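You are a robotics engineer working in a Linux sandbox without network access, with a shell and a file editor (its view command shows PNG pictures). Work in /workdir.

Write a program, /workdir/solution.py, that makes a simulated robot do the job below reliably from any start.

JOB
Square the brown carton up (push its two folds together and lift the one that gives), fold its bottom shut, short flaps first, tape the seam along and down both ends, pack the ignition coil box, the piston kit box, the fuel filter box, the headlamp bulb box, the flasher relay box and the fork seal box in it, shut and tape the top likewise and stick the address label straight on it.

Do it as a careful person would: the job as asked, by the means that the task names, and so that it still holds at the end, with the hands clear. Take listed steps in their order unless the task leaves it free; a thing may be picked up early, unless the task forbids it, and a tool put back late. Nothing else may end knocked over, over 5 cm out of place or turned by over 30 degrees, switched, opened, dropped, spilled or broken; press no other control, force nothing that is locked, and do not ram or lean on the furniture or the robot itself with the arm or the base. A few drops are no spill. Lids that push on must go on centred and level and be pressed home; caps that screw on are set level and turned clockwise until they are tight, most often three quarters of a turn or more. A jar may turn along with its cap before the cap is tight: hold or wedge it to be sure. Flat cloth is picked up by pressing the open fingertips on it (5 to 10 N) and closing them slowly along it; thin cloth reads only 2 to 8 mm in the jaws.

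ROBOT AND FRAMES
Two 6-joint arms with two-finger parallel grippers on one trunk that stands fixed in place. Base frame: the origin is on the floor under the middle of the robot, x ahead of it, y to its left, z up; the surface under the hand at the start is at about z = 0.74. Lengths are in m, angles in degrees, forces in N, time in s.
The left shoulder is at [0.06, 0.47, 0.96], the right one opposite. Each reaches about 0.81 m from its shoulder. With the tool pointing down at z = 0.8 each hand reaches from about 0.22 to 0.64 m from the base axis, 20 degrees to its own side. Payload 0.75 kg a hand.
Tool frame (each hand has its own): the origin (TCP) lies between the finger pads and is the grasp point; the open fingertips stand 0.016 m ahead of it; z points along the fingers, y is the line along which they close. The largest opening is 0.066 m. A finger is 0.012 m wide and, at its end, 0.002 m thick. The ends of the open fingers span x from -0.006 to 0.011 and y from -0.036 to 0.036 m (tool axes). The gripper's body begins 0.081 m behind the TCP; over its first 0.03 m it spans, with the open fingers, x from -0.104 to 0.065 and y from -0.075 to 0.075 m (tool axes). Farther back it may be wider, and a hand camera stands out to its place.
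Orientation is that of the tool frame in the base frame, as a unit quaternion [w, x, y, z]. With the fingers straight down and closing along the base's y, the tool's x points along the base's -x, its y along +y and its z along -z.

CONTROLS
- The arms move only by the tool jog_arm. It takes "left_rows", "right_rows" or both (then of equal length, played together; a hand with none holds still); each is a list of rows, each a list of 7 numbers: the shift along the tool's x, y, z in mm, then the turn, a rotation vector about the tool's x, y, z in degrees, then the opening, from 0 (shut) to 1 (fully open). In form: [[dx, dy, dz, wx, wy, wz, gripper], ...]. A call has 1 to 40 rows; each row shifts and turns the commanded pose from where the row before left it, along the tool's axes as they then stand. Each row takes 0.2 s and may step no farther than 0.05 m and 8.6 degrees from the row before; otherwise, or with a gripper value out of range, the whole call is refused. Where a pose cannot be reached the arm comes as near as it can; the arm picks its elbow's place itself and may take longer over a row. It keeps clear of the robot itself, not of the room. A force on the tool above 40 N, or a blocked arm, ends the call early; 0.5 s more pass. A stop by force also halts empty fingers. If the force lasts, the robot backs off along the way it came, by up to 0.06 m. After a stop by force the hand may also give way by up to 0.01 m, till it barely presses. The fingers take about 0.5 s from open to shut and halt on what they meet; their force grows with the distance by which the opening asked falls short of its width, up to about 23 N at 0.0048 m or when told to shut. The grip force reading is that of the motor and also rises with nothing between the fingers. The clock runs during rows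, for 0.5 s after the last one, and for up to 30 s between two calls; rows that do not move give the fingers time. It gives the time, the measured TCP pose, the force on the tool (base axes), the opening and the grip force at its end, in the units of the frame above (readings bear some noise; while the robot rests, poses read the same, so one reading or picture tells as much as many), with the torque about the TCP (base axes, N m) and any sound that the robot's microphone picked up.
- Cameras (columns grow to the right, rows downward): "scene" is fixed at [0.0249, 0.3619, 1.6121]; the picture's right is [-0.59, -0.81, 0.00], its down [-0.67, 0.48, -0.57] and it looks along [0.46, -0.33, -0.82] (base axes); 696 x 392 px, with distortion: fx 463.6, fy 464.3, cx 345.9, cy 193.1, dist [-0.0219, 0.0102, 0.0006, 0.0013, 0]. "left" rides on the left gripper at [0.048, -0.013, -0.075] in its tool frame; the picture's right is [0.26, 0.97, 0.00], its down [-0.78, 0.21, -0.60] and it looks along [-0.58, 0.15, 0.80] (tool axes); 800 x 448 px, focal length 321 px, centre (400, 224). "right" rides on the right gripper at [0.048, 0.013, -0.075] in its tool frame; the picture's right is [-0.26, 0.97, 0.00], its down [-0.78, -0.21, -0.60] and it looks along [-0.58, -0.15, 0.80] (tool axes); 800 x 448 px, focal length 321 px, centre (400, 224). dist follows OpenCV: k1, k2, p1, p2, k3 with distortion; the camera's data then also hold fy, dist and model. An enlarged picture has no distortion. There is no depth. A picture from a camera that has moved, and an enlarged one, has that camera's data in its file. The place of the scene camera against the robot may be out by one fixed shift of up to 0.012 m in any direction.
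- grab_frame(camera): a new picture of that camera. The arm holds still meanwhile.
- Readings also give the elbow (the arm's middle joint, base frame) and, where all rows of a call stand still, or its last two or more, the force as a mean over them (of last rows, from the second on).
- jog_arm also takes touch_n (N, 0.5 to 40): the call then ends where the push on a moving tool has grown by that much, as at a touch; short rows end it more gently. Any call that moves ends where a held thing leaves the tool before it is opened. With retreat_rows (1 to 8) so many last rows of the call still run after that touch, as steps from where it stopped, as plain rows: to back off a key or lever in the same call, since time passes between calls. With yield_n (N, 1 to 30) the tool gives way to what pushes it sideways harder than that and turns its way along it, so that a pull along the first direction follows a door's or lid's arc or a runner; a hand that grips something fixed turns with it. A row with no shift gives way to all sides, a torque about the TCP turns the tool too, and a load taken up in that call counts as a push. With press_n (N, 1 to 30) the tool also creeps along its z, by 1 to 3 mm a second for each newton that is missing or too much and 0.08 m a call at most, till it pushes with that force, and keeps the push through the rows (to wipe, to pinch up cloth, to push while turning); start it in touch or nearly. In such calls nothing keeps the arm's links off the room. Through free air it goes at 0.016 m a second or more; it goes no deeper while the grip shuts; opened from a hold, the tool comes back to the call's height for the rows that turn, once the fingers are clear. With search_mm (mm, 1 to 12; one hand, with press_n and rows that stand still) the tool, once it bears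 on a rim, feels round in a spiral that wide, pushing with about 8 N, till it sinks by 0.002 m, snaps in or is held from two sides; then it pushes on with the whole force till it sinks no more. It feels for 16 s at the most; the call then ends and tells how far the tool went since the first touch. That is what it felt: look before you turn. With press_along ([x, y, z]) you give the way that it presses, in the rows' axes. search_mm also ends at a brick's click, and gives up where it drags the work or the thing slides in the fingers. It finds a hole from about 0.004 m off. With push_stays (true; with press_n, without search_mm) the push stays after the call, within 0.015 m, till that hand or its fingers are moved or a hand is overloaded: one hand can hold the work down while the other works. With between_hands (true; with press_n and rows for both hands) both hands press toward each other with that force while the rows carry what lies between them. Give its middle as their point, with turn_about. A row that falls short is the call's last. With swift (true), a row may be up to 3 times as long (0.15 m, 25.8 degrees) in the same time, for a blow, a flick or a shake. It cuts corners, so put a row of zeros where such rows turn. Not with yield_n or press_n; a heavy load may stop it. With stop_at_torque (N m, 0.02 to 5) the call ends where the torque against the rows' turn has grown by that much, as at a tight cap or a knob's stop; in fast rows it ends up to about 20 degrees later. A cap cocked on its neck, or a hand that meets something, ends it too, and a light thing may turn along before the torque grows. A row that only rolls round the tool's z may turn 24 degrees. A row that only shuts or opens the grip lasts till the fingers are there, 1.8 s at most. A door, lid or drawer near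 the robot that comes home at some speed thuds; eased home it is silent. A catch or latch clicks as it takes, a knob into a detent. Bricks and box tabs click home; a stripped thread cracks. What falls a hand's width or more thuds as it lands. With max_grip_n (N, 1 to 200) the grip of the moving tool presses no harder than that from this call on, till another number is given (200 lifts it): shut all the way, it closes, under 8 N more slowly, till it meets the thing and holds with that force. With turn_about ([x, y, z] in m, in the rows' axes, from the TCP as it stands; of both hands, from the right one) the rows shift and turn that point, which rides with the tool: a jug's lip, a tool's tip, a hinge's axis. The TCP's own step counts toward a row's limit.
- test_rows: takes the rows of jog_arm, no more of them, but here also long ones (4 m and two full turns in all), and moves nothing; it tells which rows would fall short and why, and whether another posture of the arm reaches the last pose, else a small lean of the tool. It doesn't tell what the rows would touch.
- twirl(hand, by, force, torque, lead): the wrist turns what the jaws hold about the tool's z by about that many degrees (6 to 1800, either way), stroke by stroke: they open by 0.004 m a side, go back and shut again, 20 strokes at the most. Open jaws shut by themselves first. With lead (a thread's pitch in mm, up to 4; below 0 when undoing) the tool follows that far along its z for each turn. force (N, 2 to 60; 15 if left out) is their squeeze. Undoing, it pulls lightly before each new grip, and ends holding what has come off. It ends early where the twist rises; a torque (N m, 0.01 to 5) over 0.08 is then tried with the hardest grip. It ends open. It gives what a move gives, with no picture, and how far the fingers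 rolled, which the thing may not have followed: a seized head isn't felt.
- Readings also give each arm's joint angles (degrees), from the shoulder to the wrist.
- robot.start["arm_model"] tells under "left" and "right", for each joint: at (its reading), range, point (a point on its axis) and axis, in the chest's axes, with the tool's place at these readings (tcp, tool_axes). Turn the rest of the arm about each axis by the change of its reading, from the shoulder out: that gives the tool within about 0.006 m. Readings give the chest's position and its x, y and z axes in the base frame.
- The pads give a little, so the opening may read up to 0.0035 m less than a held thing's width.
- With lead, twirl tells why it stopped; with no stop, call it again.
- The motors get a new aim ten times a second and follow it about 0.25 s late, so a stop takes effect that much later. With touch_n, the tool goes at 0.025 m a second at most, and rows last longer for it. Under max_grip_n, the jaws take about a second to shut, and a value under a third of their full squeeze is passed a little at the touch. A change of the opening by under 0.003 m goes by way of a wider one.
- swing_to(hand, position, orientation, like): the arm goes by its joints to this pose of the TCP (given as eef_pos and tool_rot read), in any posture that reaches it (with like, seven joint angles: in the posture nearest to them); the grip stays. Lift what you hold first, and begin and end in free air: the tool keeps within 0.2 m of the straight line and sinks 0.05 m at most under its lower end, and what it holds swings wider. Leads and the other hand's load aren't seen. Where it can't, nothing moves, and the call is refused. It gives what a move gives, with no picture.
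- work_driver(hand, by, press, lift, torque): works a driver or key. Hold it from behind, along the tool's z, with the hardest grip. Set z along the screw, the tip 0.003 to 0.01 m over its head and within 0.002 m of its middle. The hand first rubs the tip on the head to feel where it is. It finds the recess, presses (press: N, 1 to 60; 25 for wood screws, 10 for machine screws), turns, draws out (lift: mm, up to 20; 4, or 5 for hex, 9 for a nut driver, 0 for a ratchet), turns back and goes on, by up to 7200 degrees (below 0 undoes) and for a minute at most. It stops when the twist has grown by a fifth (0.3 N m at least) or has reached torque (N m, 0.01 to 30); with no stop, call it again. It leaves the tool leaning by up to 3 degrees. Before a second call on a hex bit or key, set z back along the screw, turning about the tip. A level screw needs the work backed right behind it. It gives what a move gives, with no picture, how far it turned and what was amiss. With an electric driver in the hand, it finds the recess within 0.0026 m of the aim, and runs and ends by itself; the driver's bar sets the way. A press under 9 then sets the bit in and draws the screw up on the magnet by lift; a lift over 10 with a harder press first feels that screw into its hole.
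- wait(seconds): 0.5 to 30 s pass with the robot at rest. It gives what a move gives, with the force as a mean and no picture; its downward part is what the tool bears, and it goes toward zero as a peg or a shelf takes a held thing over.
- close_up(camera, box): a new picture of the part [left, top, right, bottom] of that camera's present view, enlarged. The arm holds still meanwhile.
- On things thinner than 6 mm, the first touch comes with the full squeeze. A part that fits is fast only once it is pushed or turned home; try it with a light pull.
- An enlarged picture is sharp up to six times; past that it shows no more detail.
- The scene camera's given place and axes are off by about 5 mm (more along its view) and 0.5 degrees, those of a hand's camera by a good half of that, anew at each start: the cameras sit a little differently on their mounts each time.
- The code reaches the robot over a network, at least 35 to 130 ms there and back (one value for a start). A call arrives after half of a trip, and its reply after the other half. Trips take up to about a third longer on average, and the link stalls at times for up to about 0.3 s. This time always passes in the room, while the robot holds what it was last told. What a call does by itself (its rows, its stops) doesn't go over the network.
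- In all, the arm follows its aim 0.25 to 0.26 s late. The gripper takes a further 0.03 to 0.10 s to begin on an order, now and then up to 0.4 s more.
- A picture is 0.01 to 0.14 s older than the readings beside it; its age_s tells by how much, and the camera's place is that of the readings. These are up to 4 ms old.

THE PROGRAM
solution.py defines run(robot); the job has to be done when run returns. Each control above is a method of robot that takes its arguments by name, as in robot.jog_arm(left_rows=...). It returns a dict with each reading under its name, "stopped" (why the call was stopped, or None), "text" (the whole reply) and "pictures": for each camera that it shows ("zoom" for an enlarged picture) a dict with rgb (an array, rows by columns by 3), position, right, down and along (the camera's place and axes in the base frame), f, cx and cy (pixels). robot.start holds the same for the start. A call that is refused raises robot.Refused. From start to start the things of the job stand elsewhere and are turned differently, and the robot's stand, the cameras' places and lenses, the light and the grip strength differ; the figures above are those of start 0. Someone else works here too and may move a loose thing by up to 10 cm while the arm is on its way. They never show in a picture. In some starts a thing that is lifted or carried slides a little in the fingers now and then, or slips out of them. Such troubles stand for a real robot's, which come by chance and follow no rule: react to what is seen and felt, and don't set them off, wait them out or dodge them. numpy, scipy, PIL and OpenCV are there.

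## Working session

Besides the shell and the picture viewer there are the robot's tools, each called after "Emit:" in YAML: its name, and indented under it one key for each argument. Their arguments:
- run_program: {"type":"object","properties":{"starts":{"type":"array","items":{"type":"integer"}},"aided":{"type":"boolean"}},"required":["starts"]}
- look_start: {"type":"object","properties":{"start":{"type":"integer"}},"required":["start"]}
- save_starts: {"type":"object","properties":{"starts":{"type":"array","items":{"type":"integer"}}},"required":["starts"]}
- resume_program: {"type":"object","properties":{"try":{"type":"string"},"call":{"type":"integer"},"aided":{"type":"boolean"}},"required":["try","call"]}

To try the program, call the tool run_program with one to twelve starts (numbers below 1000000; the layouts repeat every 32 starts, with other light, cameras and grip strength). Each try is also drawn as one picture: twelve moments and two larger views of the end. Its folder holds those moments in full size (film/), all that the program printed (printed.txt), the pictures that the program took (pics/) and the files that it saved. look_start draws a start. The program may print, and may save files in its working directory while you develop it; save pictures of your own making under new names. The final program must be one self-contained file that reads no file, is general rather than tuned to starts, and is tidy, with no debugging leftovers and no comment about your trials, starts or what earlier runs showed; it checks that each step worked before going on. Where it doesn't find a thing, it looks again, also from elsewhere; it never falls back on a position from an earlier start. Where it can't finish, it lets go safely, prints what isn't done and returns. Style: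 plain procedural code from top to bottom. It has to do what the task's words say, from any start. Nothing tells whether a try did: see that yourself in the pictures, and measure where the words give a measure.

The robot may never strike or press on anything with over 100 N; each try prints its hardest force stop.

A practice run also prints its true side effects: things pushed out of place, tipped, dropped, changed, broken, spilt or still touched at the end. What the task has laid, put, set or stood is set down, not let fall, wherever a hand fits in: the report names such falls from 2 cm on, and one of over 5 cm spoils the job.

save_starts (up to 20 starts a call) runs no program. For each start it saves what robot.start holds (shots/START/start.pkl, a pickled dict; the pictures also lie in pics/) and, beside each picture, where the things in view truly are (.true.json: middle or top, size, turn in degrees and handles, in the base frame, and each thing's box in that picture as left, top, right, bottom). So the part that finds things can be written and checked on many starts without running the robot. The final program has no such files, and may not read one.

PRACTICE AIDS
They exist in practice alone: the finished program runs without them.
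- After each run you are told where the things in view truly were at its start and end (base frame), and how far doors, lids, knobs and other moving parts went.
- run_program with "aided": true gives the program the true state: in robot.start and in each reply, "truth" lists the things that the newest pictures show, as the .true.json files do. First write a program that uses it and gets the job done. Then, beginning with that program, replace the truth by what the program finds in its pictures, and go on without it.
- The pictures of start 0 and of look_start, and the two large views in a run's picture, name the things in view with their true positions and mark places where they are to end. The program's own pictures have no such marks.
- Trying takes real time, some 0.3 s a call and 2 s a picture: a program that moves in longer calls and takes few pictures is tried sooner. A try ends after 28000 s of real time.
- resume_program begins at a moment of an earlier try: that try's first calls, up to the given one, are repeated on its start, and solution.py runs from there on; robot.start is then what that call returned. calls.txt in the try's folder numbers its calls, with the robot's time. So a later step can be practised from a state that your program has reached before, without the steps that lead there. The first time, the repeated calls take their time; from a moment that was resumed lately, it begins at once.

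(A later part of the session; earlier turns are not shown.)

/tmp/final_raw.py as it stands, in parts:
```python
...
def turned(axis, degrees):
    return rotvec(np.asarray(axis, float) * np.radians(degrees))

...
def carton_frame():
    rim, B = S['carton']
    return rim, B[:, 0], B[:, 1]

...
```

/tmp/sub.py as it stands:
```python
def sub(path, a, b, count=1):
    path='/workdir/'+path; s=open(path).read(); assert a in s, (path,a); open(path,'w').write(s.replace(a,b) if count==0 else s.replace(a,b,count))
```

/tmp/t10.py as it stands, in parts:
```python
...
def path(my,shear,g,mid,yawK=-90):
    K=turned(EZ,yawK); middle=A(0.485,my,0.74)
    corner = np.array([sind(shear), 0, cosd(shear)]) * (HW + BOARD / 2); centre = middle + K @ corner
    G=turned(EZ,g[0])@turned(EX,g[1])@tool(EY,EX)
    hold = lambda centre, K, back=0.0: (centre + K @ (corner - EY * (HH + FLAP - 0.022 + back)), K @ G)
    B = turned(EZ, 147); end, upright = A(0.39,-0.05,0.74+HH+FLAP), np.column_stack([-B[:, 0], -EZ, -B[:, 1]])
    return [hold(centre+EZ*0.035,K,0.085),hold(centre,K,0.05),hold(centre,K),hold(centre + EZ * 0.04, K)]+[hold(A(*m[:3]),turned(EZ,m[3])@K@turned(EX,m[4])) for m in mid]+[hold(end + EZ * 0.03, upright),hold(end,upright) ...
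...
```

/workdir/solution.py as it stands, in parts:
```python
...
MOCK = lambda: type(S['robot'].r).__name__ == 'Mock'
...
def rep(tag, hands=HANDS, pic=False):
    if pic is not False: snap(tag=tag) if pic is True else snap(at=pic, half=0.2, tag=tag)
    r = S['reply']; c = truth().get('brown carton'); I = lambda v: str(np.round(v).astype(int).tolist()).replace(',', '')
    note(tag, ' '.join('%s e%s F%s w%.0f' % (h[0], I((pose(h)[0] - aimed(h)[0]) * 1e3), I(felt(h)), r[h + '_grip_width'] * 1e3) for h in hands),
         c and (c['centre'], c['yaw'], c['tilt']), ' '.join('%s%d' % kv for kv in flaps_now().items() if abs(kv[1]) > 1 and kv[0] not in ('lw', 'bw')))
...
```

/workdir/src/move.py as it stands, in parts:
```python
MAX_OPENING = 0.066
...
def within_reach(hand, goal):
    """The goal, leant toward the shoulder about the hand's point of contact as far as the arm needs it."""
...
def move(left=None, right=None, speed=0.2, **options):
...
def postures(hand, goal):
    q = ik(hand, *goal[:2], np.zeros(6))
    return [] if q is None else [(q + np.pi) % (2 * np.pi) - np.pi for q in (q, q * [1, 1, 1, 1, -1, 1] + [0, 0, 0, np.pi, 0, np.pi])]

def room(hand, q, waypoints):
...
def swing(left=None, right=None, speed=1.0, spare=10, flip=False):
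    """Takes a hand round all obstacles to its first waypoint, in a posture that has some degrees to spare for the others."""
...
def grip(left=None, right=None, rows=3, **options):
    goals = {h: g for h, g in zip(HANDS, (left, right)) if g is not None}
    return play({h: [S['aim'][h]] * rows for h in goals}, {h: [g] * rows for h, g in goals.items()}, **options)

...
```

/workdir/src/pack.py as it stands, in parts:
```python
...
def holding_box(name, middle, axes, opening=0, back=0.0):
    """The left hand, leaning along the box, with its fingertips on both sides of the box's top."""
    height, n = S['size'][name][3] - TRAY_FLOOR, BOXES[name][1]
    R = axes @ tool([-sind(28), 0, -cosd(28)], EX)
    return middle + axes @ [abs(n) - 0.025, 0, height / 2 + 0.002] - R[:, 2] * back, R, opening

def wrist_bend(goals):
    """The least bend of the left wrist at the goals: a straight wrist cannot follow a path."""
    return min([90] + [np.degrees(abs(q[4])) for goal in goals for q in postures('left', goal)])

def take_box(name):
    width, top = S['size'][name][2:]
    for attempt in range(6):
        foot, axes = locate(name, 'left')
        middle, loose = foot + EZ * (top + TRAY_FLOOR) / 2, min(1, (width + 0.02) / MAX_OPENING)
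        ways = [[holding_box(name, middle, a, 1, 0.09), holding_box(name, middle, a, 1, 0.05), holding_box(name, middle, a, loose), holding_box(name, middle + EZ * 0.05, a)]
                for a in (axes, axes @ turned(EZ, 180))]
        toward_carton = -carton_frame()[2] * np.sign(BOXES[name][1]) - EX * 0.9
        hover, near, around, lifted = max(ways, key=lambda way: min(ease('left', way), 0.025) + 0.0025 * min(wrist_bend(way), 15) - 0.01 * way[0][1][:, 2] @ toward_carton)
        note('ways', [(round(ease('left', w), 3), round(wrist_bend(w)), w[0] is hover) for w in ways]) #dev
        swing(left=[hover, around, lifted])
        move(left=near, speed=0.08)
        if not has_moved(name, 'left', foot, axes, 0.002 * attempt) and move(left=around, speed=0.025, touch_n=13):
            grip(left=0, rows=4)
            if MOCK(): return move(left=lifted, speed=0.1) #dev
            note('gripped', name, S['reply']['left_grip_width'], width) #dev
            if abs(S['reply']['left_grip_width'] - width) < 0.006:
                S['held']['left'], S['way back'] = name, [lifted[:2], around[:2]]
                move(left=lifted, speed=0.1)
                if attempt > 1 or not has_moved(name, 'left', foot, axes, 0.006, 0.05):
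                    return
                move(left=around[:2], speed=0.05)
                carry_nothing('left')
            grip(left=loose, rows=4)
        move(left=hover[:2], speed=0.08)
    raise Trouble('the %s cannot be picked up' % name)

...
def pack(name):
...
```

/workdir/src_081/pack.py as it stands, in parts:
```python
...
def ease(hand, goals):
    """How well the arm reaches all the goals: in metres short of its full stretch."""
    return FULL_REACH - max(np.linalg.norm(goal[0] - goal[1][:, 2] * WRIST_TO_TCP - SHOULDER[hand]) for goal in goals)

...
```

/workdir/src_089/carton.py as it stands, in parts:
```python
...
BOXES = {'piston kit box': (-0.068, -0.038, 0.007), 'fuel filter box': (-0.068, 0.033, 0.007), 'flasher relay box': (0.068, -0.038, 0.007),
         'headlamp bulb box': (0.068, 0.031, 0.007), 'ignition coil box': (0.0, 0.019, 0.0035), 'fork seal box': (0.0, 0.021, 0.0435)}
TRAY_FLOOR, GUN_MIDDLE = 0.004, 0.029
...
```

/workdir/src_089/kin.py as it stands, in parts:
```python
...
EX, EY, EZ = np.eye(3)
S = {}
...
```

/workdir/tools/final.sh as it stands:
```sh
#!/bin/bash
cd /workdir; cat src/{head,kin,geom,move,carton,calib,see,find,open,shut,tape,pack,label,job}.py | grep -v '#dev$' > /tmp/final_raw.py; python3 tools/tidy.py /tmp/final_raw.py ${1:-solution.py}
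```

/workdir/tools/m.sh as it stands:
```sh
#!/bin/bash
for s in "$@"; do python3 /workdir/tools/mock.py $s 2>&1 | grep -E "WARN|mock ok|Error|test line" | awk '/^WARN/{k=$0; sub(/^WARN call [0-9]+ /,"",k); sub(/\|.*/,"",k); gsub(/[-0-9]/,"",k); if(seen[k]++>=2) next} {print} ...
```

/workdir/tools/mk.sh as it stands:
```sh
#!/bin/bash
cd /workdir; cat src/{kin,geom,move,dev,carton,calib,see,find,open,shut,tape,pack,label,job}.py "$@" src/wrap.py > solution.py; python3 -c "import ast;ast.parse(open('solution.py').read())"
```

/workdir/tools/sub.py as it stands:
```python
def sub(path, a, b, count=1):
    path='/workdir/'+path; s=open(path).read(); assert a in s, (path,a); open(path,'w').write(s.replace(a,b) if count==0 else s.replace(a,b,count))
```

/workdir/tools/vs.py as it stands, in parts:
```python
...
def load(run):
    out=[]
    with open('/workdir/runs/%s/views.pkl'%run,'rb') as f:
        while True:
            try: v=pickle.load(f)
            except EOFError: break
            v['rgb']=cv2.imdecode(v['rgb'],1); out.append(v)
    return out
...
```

```bash
cd /workdir && python3 - <<'E'
exec(open('/workdir/tools/sub.py').read())
s=open('/workdir/src/pack.py').read()
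a=s.index('def wrist_bend'); b=s.index('def take_box')
s=s[:a]+'''def way_to_box(name, middle, axes):
    """The best way to come down on the box and lift it: within easy reach, off the joints' ends, and not with a straight wrist, which cannot follow a path."""
    loose = min(1, (S['size'][name][2] + 0.02) / MAX_OPENING)
    toward_carton, rated = -carton_frame()[2] * np.sign(BOXES[name][1]) - EX * 0.9, []
    for turn, lean in itertools.product((0, 180), (0, 10, -10)):
        a = axes @ turned(EZ, turn) @ turned(EY, lean)
        way = [holding_box(name, middle, a, 1, 0.09), holding_box(name, middle, a, 1, 0.05), holding_box(name, middle, a, loose), holding_box(name, middle + EZ * 0.05, a)]
        leant = [within_reach('left', goal) for goal in way]
        spare = max([-9] + [room('left', q, leant) for q in postures('left', leant[0])])
        bend = min([12] + [np.degrees(abs(q[4])) for goal in leant for q in postures('left', goal)])
        rated.append((1000 * min(ease('left', way), 0.025) + 10 * min(spare, 4) + 5 * bend - 2 * abs(lean) - 10 * way[0][1][:, 2] @ toward_carton, way))
        S.setdefault('rated', []).append((round(rated[-1][0]), turn, lean, round(ease('left', way) * 1e3), round(spare), round(bend))) #dev
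    S['best'] = max(S.pop('rated')) #dev
    return max(rated, key=lambda option: option[0])[1]

'''+s[b:]
a=s.index("        middle, loose = foot"); b=s.index("        swing(left=[hover, around, lifted])")
s=s[:a]+"""        hover, near, around, lifted = way_to_box(name, foot + EZ * (top + TRAY_FLOOR) / 2, axes)
        note('way', S['best']) #dev
"""+s[b:]
s=s.replace("            grip(left=loose, rows=4)\n        move(left=hover","            grip(left=around[2], rows=4)\n        move(left=hover")
open('/workdir/src/pack.py','w').write(s)
E
sed -n '/^def take_box/,/^def put_box/p' src/pack.py; cat > /tmp/t1.py <<'E'
exec(open('/workdir/tools/lib.py').read())
exec(open('/workdir/src/pack.py').read())
S.update(pickle.load(open('/workdir/runs/093_start17/ck_pack_the_fuel_filter_box.pkl','rb')))
note=lambda *a:None
import time; t=time.time(); n=0
for name in ('flasher relay box','fuel filter box'):
  for yaw in (-20,-5,3,12,90):
    for y in (0.2,0.33,0.42):
        row=[]
        for x in (0.31,0.36,0.40,0.44,0.48,0.52,0.57):
            way_to_box(name,np.array([x,y,0.763]),turned(EZ,yaw)); n+=1
            b=S['best']; row.append('%3d/%3d e%3d s%2d b%2d'%(b[1],b[2],min(b[3],99),min(b[4],30),b[5]))
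        print(name[:4],yaw,y,' | '.join(row))
print((time.time()-t)/n)
E
python3 /tmp/t1.py
```

```text
def take_box(name):
    width, top = S['size'][name][2:]
    for attempt in range(6):
        foot, axes = locate(name, 'left')
        hover, near, around, lifted = way_to_box(name, foot + EZ * (top + TRAY_FLOOR) / 2, axes)
        note('way', S['best']) #dev
        swing(left=[hover, around, lifted])
        move(left=near, speed=0.08)
        if not has_moved(name, 'left', foot, axes, 0.002 * attempt) and move(left=around, speed=0.025, touch_n=13):
            grip(left=0, rows=4)
            if MOCK(): return move(left=lifted, speed=0.1) #dev
            note('gripped', name, S['reply']['left_grip_width'], width) #dev
            if abs(S['reply']['left_grip_width'] - width) < 0.006:
                S['held']['left'], S['way back'] = name, [lifted[:2], around[:2]]
                move(left=lifted, speed=0.1)
                if attempt > 1 or not has_moved(name, 'left', foot, axes, 0.006, 0.05):
                    return
                move(left=around[:2], speed=0.05)
                carry_nothing('left')
            grip(left=around[2], rows=4)
        move(left=hover[:2], speed=0.08)
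    raise Trouble('the %s cannot be picked up' % name)

def put_box_in(name):
flas -20 0.2 180/  0 e 99 s30 b12 | 180/  0 e 99 s30 b12 | 180/  0 e 99 s30 b12 | 180/  0 e 99 s30 b12 | 180/  0 e 99 s30 b12 | 180/  0 e 99 s30 b12 | 180/  0 e 99 s30 b12
flas -20 0.33 180/ 10 e 99 s 8 b12 | 180/ 10 e 99 s15 b 9 | 180/-10 e 99 s30 b12 | 180/-10 e 99 s30 b12 | 180/-10 e 99 s30 b12 | 180/  0 e 99 s30 b10 | 180/  0 e 99 s30 b12
flas -20 0.42 180/  0 e 99 s12 b 8 | 180/  0 e 99 s21 b 9 | 180/  0 e 99 s28 b 9 | 180/ 10 e 99 s26 b12 |   0/  0 e 25 s 4 b12 | 180/  0 e 99 s30 b12 | 180/  0 e 99 s30 b12
flas -5 0.2 180/  0 e 99 s30 b12 | 180/  0 e 99 s30 b12 | 180/  0 e 99 s30 b12 | 180/  0 e 99 s30 b12 | 180/  0 e 99 s30 b12 | 180/  0 e 99 s30 b12 | 180/  0 e 99 s28 b12
flas -5 0.33 180/  0 e 99 s21 b12 | 180/  0 e 99 s28 b12 | 180/  0 e 99 s30 b11 | 180/  0 e 99 s30 b10 | 180/  0 e 99 s30 b10 | 180/  0 e 99 s30 b12 | 180/  0 e 99 s30 b12
flas -5 0.42 180/  0 e 99 s12 b 6 | 180/ 10 e 99 s10 b 9 | 180/-10 e 99 s30 b11 | 180/-10 e 99 s30 b12 | 180/-10 e 99 s30 b12 | 180/-10 e 99 s30 b12 | 180/  0 e 99 s30 b12
flas 3 0.2 180/  0 e 99 s30 b12 | 180/  0 e 99 s30 b12 | 180/  0 e 99 s30 b12 | 180/  0 e 99 s30 b12 | 180/  0 e 99 s30 b12 | 180/  0 e 99 s30 b12 | 180/  0 e 99 s27 b12
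flas 3 0.33 180/  0 e 99 s24 b12 | 180/  0 e 99 s30 b12 | 180/  0 e 99 s30 b12 | 180/  0 e 99 s30 b12 | 180/  0 e 99 s30 b12 | 180/  0 e 99 s30 b12 | 180/  0 e 99 s30 b12
flas 3 0.42 180/  0 e 99 s13 b12 | 180/  0 e 99 s21 b11 | 180/  0 e 99 s28 b 9 | 180/ 10 e 99 s26 b12 | 180/-10 e 99 s30 b12 | 180/  0 e 99 s30 b10 | 180/  0 e 99 s30 b12
flas 12 0.2 180/  0 e 99 s30 b12 | 180/  0 e 99 s30 b12 | 180/  0 e 99 s30 b12 | 180/  0 e 99 s30 b12 | 180/  0 e 99 s30 b12 | 180/  0 e 99 s30 b12 | 180/  0 e 98 s25 b12
flas 12 0.33 180/  0 e 99 s28 b12 | 180/  0 e 99 s30 b12 | 180/  0 e 99 s30 b12 | 180/  0 e 99 s30 b12 | 180/  0 e 99 s30 b12 | 180/  0 e 99 s30 b12 | 180/  0 e 99 s30 b12
flas 12 0.42 180/  0 e 99 s16 b12 | 180/  0 e 99 s24 b12 | 180/  0 e 99 s30 b12 | 180/  0 e 99 s30 b12 | 180/  0 e 99 s30 b12 | 180/  0 e 99 s30 b12 | 180/  0 e 99 s30 b12
flas 90 0.2 180/  0 e 99 s20 b12 | 180/  0 e 78 s26 b12 | 180/  0 e 54 s24 b12 | 180/  0 e 29 s19 b12 |   0/  0 e 99 s30 b12 |   0/  0 e 99 s27 b12 |   0/  0 e 62 s19 b12
flas 90 0.33 180/  0 e 99 s24 b12 | 180/  0 e 99 s29 b12 | 180/  0 e 99 s30 b12 | 180/  0 e 99 s30 b12 | 180/  0 e 84 s27 b12 | 180/  0 e 51 s21 b12 |   0/  0 e 84 s23 b12
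flas 90 0.42 180/  0 e 99 s27 b12 | 180/  0 e 99 s30 b12 | 180/  0 e 99 s30 b12 | 180/  0 e 99 s30 b12 | 180/  0 e 99 s30 b12 | 180/  0 e 92 s28 b12 | 180/  0 e 47 s19 b12
fuel -20 0.2 180/  0 e 99 s30 b12 | 180/  0 e 99 s30 b12 | 180/  0 e 99 s30 b12 | 180/  0 e 99 s30 b12 | 180/  0 e 99 s30 b12 | 180/  0 e 99 s30 b12 | 180/  0 e 99 s29 b12
fuel -20 0.33 180/ 10 e 99 s 9 b12 | 180/-10 e 99 s30 b10 | 180/-10 e 99 s30 b12 | 180/-10 e 99 s30 b12 | 180/-10 e 99 s30 b12 | 180/  0 e 99 s30 b10 | 180/  0 e 99 s30 b12
fuel -20 0.42 180/  0 e 99 s13 b 8 | 180/  0 e 99 s22 b 9 | 180/  0 e 99 s29 b 9 |   0/  0 e 69 s 3 b12 |   0/  0 e 30 s 4 b12 | 180/  0 e 99 s30 b12 | 180/  0 e 99 s30 b12
fuel -5 0.2 180/  0 e 99 s30 b12 | 180/  0 e 99 s30 b12 | 180/  0 e 99 s30 b12 | 180/  0 e 99 s30 b12 | 180/  0 e 99 s30 b12 | 180/  0 e 99 s30 b12 | 180/  0 e 99 s28 b12
fuel -5 0.33 180/  0 e 99 s22 b12 | 180/  0 e 99 s29 b12 |   0/  0 e 87 s 6 b12 |   0/  0 e 49 s 5 b12 | 180/  0 e 99 s30 b11 | 180/  0 e 99 s30 b12 | 180/  0 e 99 s30 b12
fuel -5 0.42 180/ 10 e 99 s 3 b12 | 180/ 10 e 99 s11 b 9 | 180/-10 e 99 s30 b11 | 180/-10 e 99 s30 b12 | 180/-10 e 99 s30 b12 | 180/-10 e 99 s30 b12 | 180/  0 e 99 s30 b12
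fuel 3 0.2 180/  0 e 99 s30 b12 | 180/  0 e 99 s30 b12 | 180/  0 e 99 s30 b12 | 180/  0 e 99 s30 b12 | 180/  0 e 99 s30 b12 | 180/  0 e 99 s30 b12 | 180/  0 e 99 s26 b12
fuel 3 0.33 180/  0 e 99 s25 b12 | 180/  0 e 99 s30 b12 | 180/  0 e 99 s30 b12 | 180/  0 e 99 s30 b12 | 180/  0 e 99 s30 b12 | 180/  0 e 99 s30 b12 | 180/  0 e 99 s30 b12
fuel 3 0.42 180/  0 e 99 s14 b12 | 180/  0 e 99 s22 b10 | 180/  0 e 99 s29 b 9 | 180/ 10 e 99 s26 b12 | 180/-10 e 99 s30 b12 | 180/  0 e 99 s30 b10 | 180/  0 e 99 s30 b12
fuel 12 0.2 180/  0 e 99 s30 b12 | 180/  0 e 99 s30 b12 | 180/  0 e 99 s30 b12 | 180/  0 e 99 s30 b12 | 180/  0 e 99 s30 b12 | 180/  0 e 99 s30 b12 | 180/  0 e 94 s25 b12
fuel 12 0.33 180/  0 e 99 s28 b12 | 180/  0 e 99 s30 b12 | 180/  0 e 99 s30 b12 | 180/  0 e 99 s30 b12 | 180/  0 e 99 s30 b12 | 180/  0 e 99 s30 b12 | 180/  0 e 99 s30 b12
fuel 12 0.42 180/  0 e 99 s16 b12 | 180/  0 e 99 s24 b12 | 180/  0 e 99 s30 b12 | 180/  0 e 99 s30 b12 | 180/  0 e 99 s30 b12 | 180/  0 e 99 s30 b12 | 180/  0 e 99 s30 b12
fuel 90 0.2   0/  0 e 99 s30 b12 |   0/  0 e 99 s30 b12 |   0/  0 e 99 s30 b12 |   0/  0 e 99 s30 b12 |   0/  0 e 99 s30 b12 |   0/  0 e 99 s27 b12 |   0/  0 e 61 s18 b12
fuel 90 0.33   0/  0 e 99 s30 b12 |   0/  0 e 99 s30 b12 |   0/  0 e 99 s30 b12 |   0/  0 e 99 s30 b12 |   0/  0 e 99 s30 b12 |   0/  0 e 99 s30 b12 |   0/  0 e 84 s23 b12
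fuel 90 0.42   0/  0 e 99 s30 b12 |   0/  0 e 99 s30 b12 |   0/  0 e 99 s30 b12 |   0/  0 e 99 s30 b12 |   0/  0 e 99 s30 b12 |   0/  0 e 99 s30 b12 |   0/  0 e 75 s23 b12
0.03692184402829125
```

```bash
cd /workdir && tools/mk.sh; tools/m.sh 17 | grep -v 'q5\|test line\|body.: 0\|fold_\|hold_again\|put_box' | cut -c1-200; grep -a "TROUBLE\|UNREACHED\| way (" /tmp/mock/log.txt | tail -6 | cut -c1-200; tools/final.sh && rm -rf src_097 && cp -r src src_097 && cp solution.py final_097.py && python3 -m py_compile solution.py && sed -n '/^def fold_short_flap(/,/^def fold_short_flaps/p;/^def way_to_box/,/^def take_box/p;/^def pack/,/^# /p' solution.py
```

```text
WARN call 282 {'left near': -1, 'left left': -2} | take_box move(left=near, speed=0.08)
WARN call 283 {'left near': 0, 'left left': 0} | take_box if not has_moved(name, 'left', foot, axes, 0.002 * attempt) and move(l
WARN call 382 {'left jump': -2} | tape_seam move(left=[shifted(across, EZ * 0.02), shifted(aside, EZ * 0.02), shif
mock ok, t=1218
580 way (133, 180, 0, 313, 41, 12)
626 way (126, 180, 0, 387, 24, 12)
669 way (110, 180, -10, 281, 46, 12)
720 way (126, 180, 0, 290, 42, 12)
766 way (113, 180, 0, 405, 19, 9)
815 way (126, 180, 0, 243, 42, 12)
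unused: [] twice: set()
1868 lines; too long: 2
def fold_short_flap(hand):
    """One hand folds the flap on its end well past level; the other holds the other end, and twists the carton square so that the flap clears the long ones."""
    rim, U, N = carton_frame()
    lever, other, s = 0.045, HANDS[hand == 'left'], 1 if hand == 'left' else -1

    def pad(angle, shift=0.0):
        lean = 20 - 7 * np.clip((angle - 30) / 60, 0, 1)
        R = turned(N, 12 * (s > 0)) @ tool(-EZ * cosd(lean) + N * s * sind(lean), -N * s)
        return tip(rim + U * (shift + s * (HL - 0.0015 - lever * sind(angle) + 0.0055 * cosd(angle))) + N * s * 0.02
                   + EZ * (lever * cosd(angle) + BOARD * sind(angle) - 0.003), R)

    if hand == 'left':
        wall = turned(EZ, -S['shear']) @ N
        clamp = rim - U * (HL + BOARD / 2) + wall * 0.028 + EZ * 0.006
        away, around, holding = (clamp + EZ * 0.095, tool(-EZ, wall), 0.7), (clamp, tool(-EZ, wall), 0.7), (clamp, tool(-EZ, wall), 0)
    else:
        away, around, holding = brace(other, 0.025, -0.011), brace(other, 0.002), brace(other)
    swing(**{other: [away, holding]})
    swing(**{hand: [pad(-20, s * 0.018), pad(125)]})
    move(**{hand: pad(-20), other: around}, speed=0.08)
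    move(**{other: [holding] * 4})
    shift = 0.0
    for angle in (0, 25, 50, 75, 100, 125):
        force = (0.15 + 0.0006 * angle) / lever * (0.6 if angle < 10 else 1)
        push = {hand: -(U * s * cosd(angle) + EZ * sind(angle)) * force, other: U * s * max(0, cosd(angle)) * force * 0.8}
        if angle == 25 and s > 0:
            holding = clamp, turned(EZ, min(S['shear'] + 1.5, 7)) @ tool(-EZ, N), 0
            move(left=[pad(2, shift)] * 4, right=holding, speed=0.03, push=push)
        move(**{hand: [pad(angle - 12, shift), pad(angle, shift)], other: holding}, speed=0.05, push=push)
        shift = (pose(other)[0] - aimed(other)[0]) @ U
        jammed = s > 0 and shift < -0.018
        if jammed:
            back = [pad(-20), pad(-20, 0.018)]
            break
    else:
        take_reply(S['robot'].wait(seconds=3))
        back = [pad(100, shift), shifted(pad(65, shift), EZ * 0.005), shifted(pad(30, shift + s * 0.02), EZ * 0.01)]
    move(**{hand: back, other: holding}, speed=0.1)
    move(**{other: [around] * 3 + [away]}, speed=0.1)
    keep_clear_of_carton(near=70 * (not jammed), far=70 * (s < 0))


def fold_short_flaps():
def way_to_box(name, middle, axes):
    """The best way to come down on the box and lift it: within easy reach, off the joints' ends, and not with a straight wrist, which cannot follow a path."""
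    loose = min(1, (S['size'][name][2] + 0.02) / MAX_OPENING)
    toward_carton, rated = -carton_frame()[2] * np.sign(BOXES[name][1]) - EX * 0.9, []
    for turn, lean in itertools.product((0, 180), (0, 10, -10)):
        a = axes @ turned(EZ, turn) @ turned(EY, lean)
        way = [holding_box(name, middle, a, 1, 0.09), holding_box(name, middle, a, 1, 0.05), holding_box(name, middle, a, loose),
               holding_box(name, middle + EZ * 0.05, a)]
        leant = [within_reach('left', goal) for goal in way]
        spare = max([-9] + [room('left', q, leant) for q in postures('left', leant[0])])
        bend = min([12] + [np.degrees(abs(q[4])) for goal in leant for q in postures('left', goal)])
        rated.append((1000 * min(ease('left', way), 0.025) + 10 * min(spare, 4) + 5 * bend - 2 * abs(lean)
                      - 10 * way[0][1][:, 2] @ toward_carton, way))
    return max(rated, key=lambda option: option[0])[1]


def take_box(name):
def pack(name):
    for _ in range(3):
        see_carton(('right', 'right'))
        try:
            take_box(name)
            put_box_in(name)
            if is_in_carton(name):
                return
        except Slipped:
            come_away('left', carton_frame()[0][2] + FLAP + 0.04)
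        except Trouble:
            let_go('left')
            continue
        if not find_fallen_box(name) and is_in_carton(name):
            return
    raise Trouble('the %s does not get into the carton' % name)


# ---- Labelling -----------------------------------------------------------------------------------
```

```bash
cd /workdir && python3 - <<'E'
exec(open('/workdir/tools/sub.py').read())
sub('src/shut.py', "One hand folds the flap on its end well past level; the other holds the other end, and twists the carton square so that the flap clears the long ones.", "One hand folds the flap on its end well past level; the other holds the other end and twists the carton square for it.")
sub('src/pack.py', "The best way to come down on the box and lift it: within easy reach, off the joints' ends, and not with a straight wrist, which cannot follow a path.", "The best way to come down on the box and lift it: within easy reach, off the joints' ends and with the wrist bent.")
E
tools/final.sh && rm -rf src_097 && cp -r src src_097 && cp solution.py final_097.py && python3 -m py_compile solution.py; grep -c "note(\|MOCK\|rep(" solution.py
```

```text
unused: [] twice: set()
1868 lines; too long: 0
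0
```

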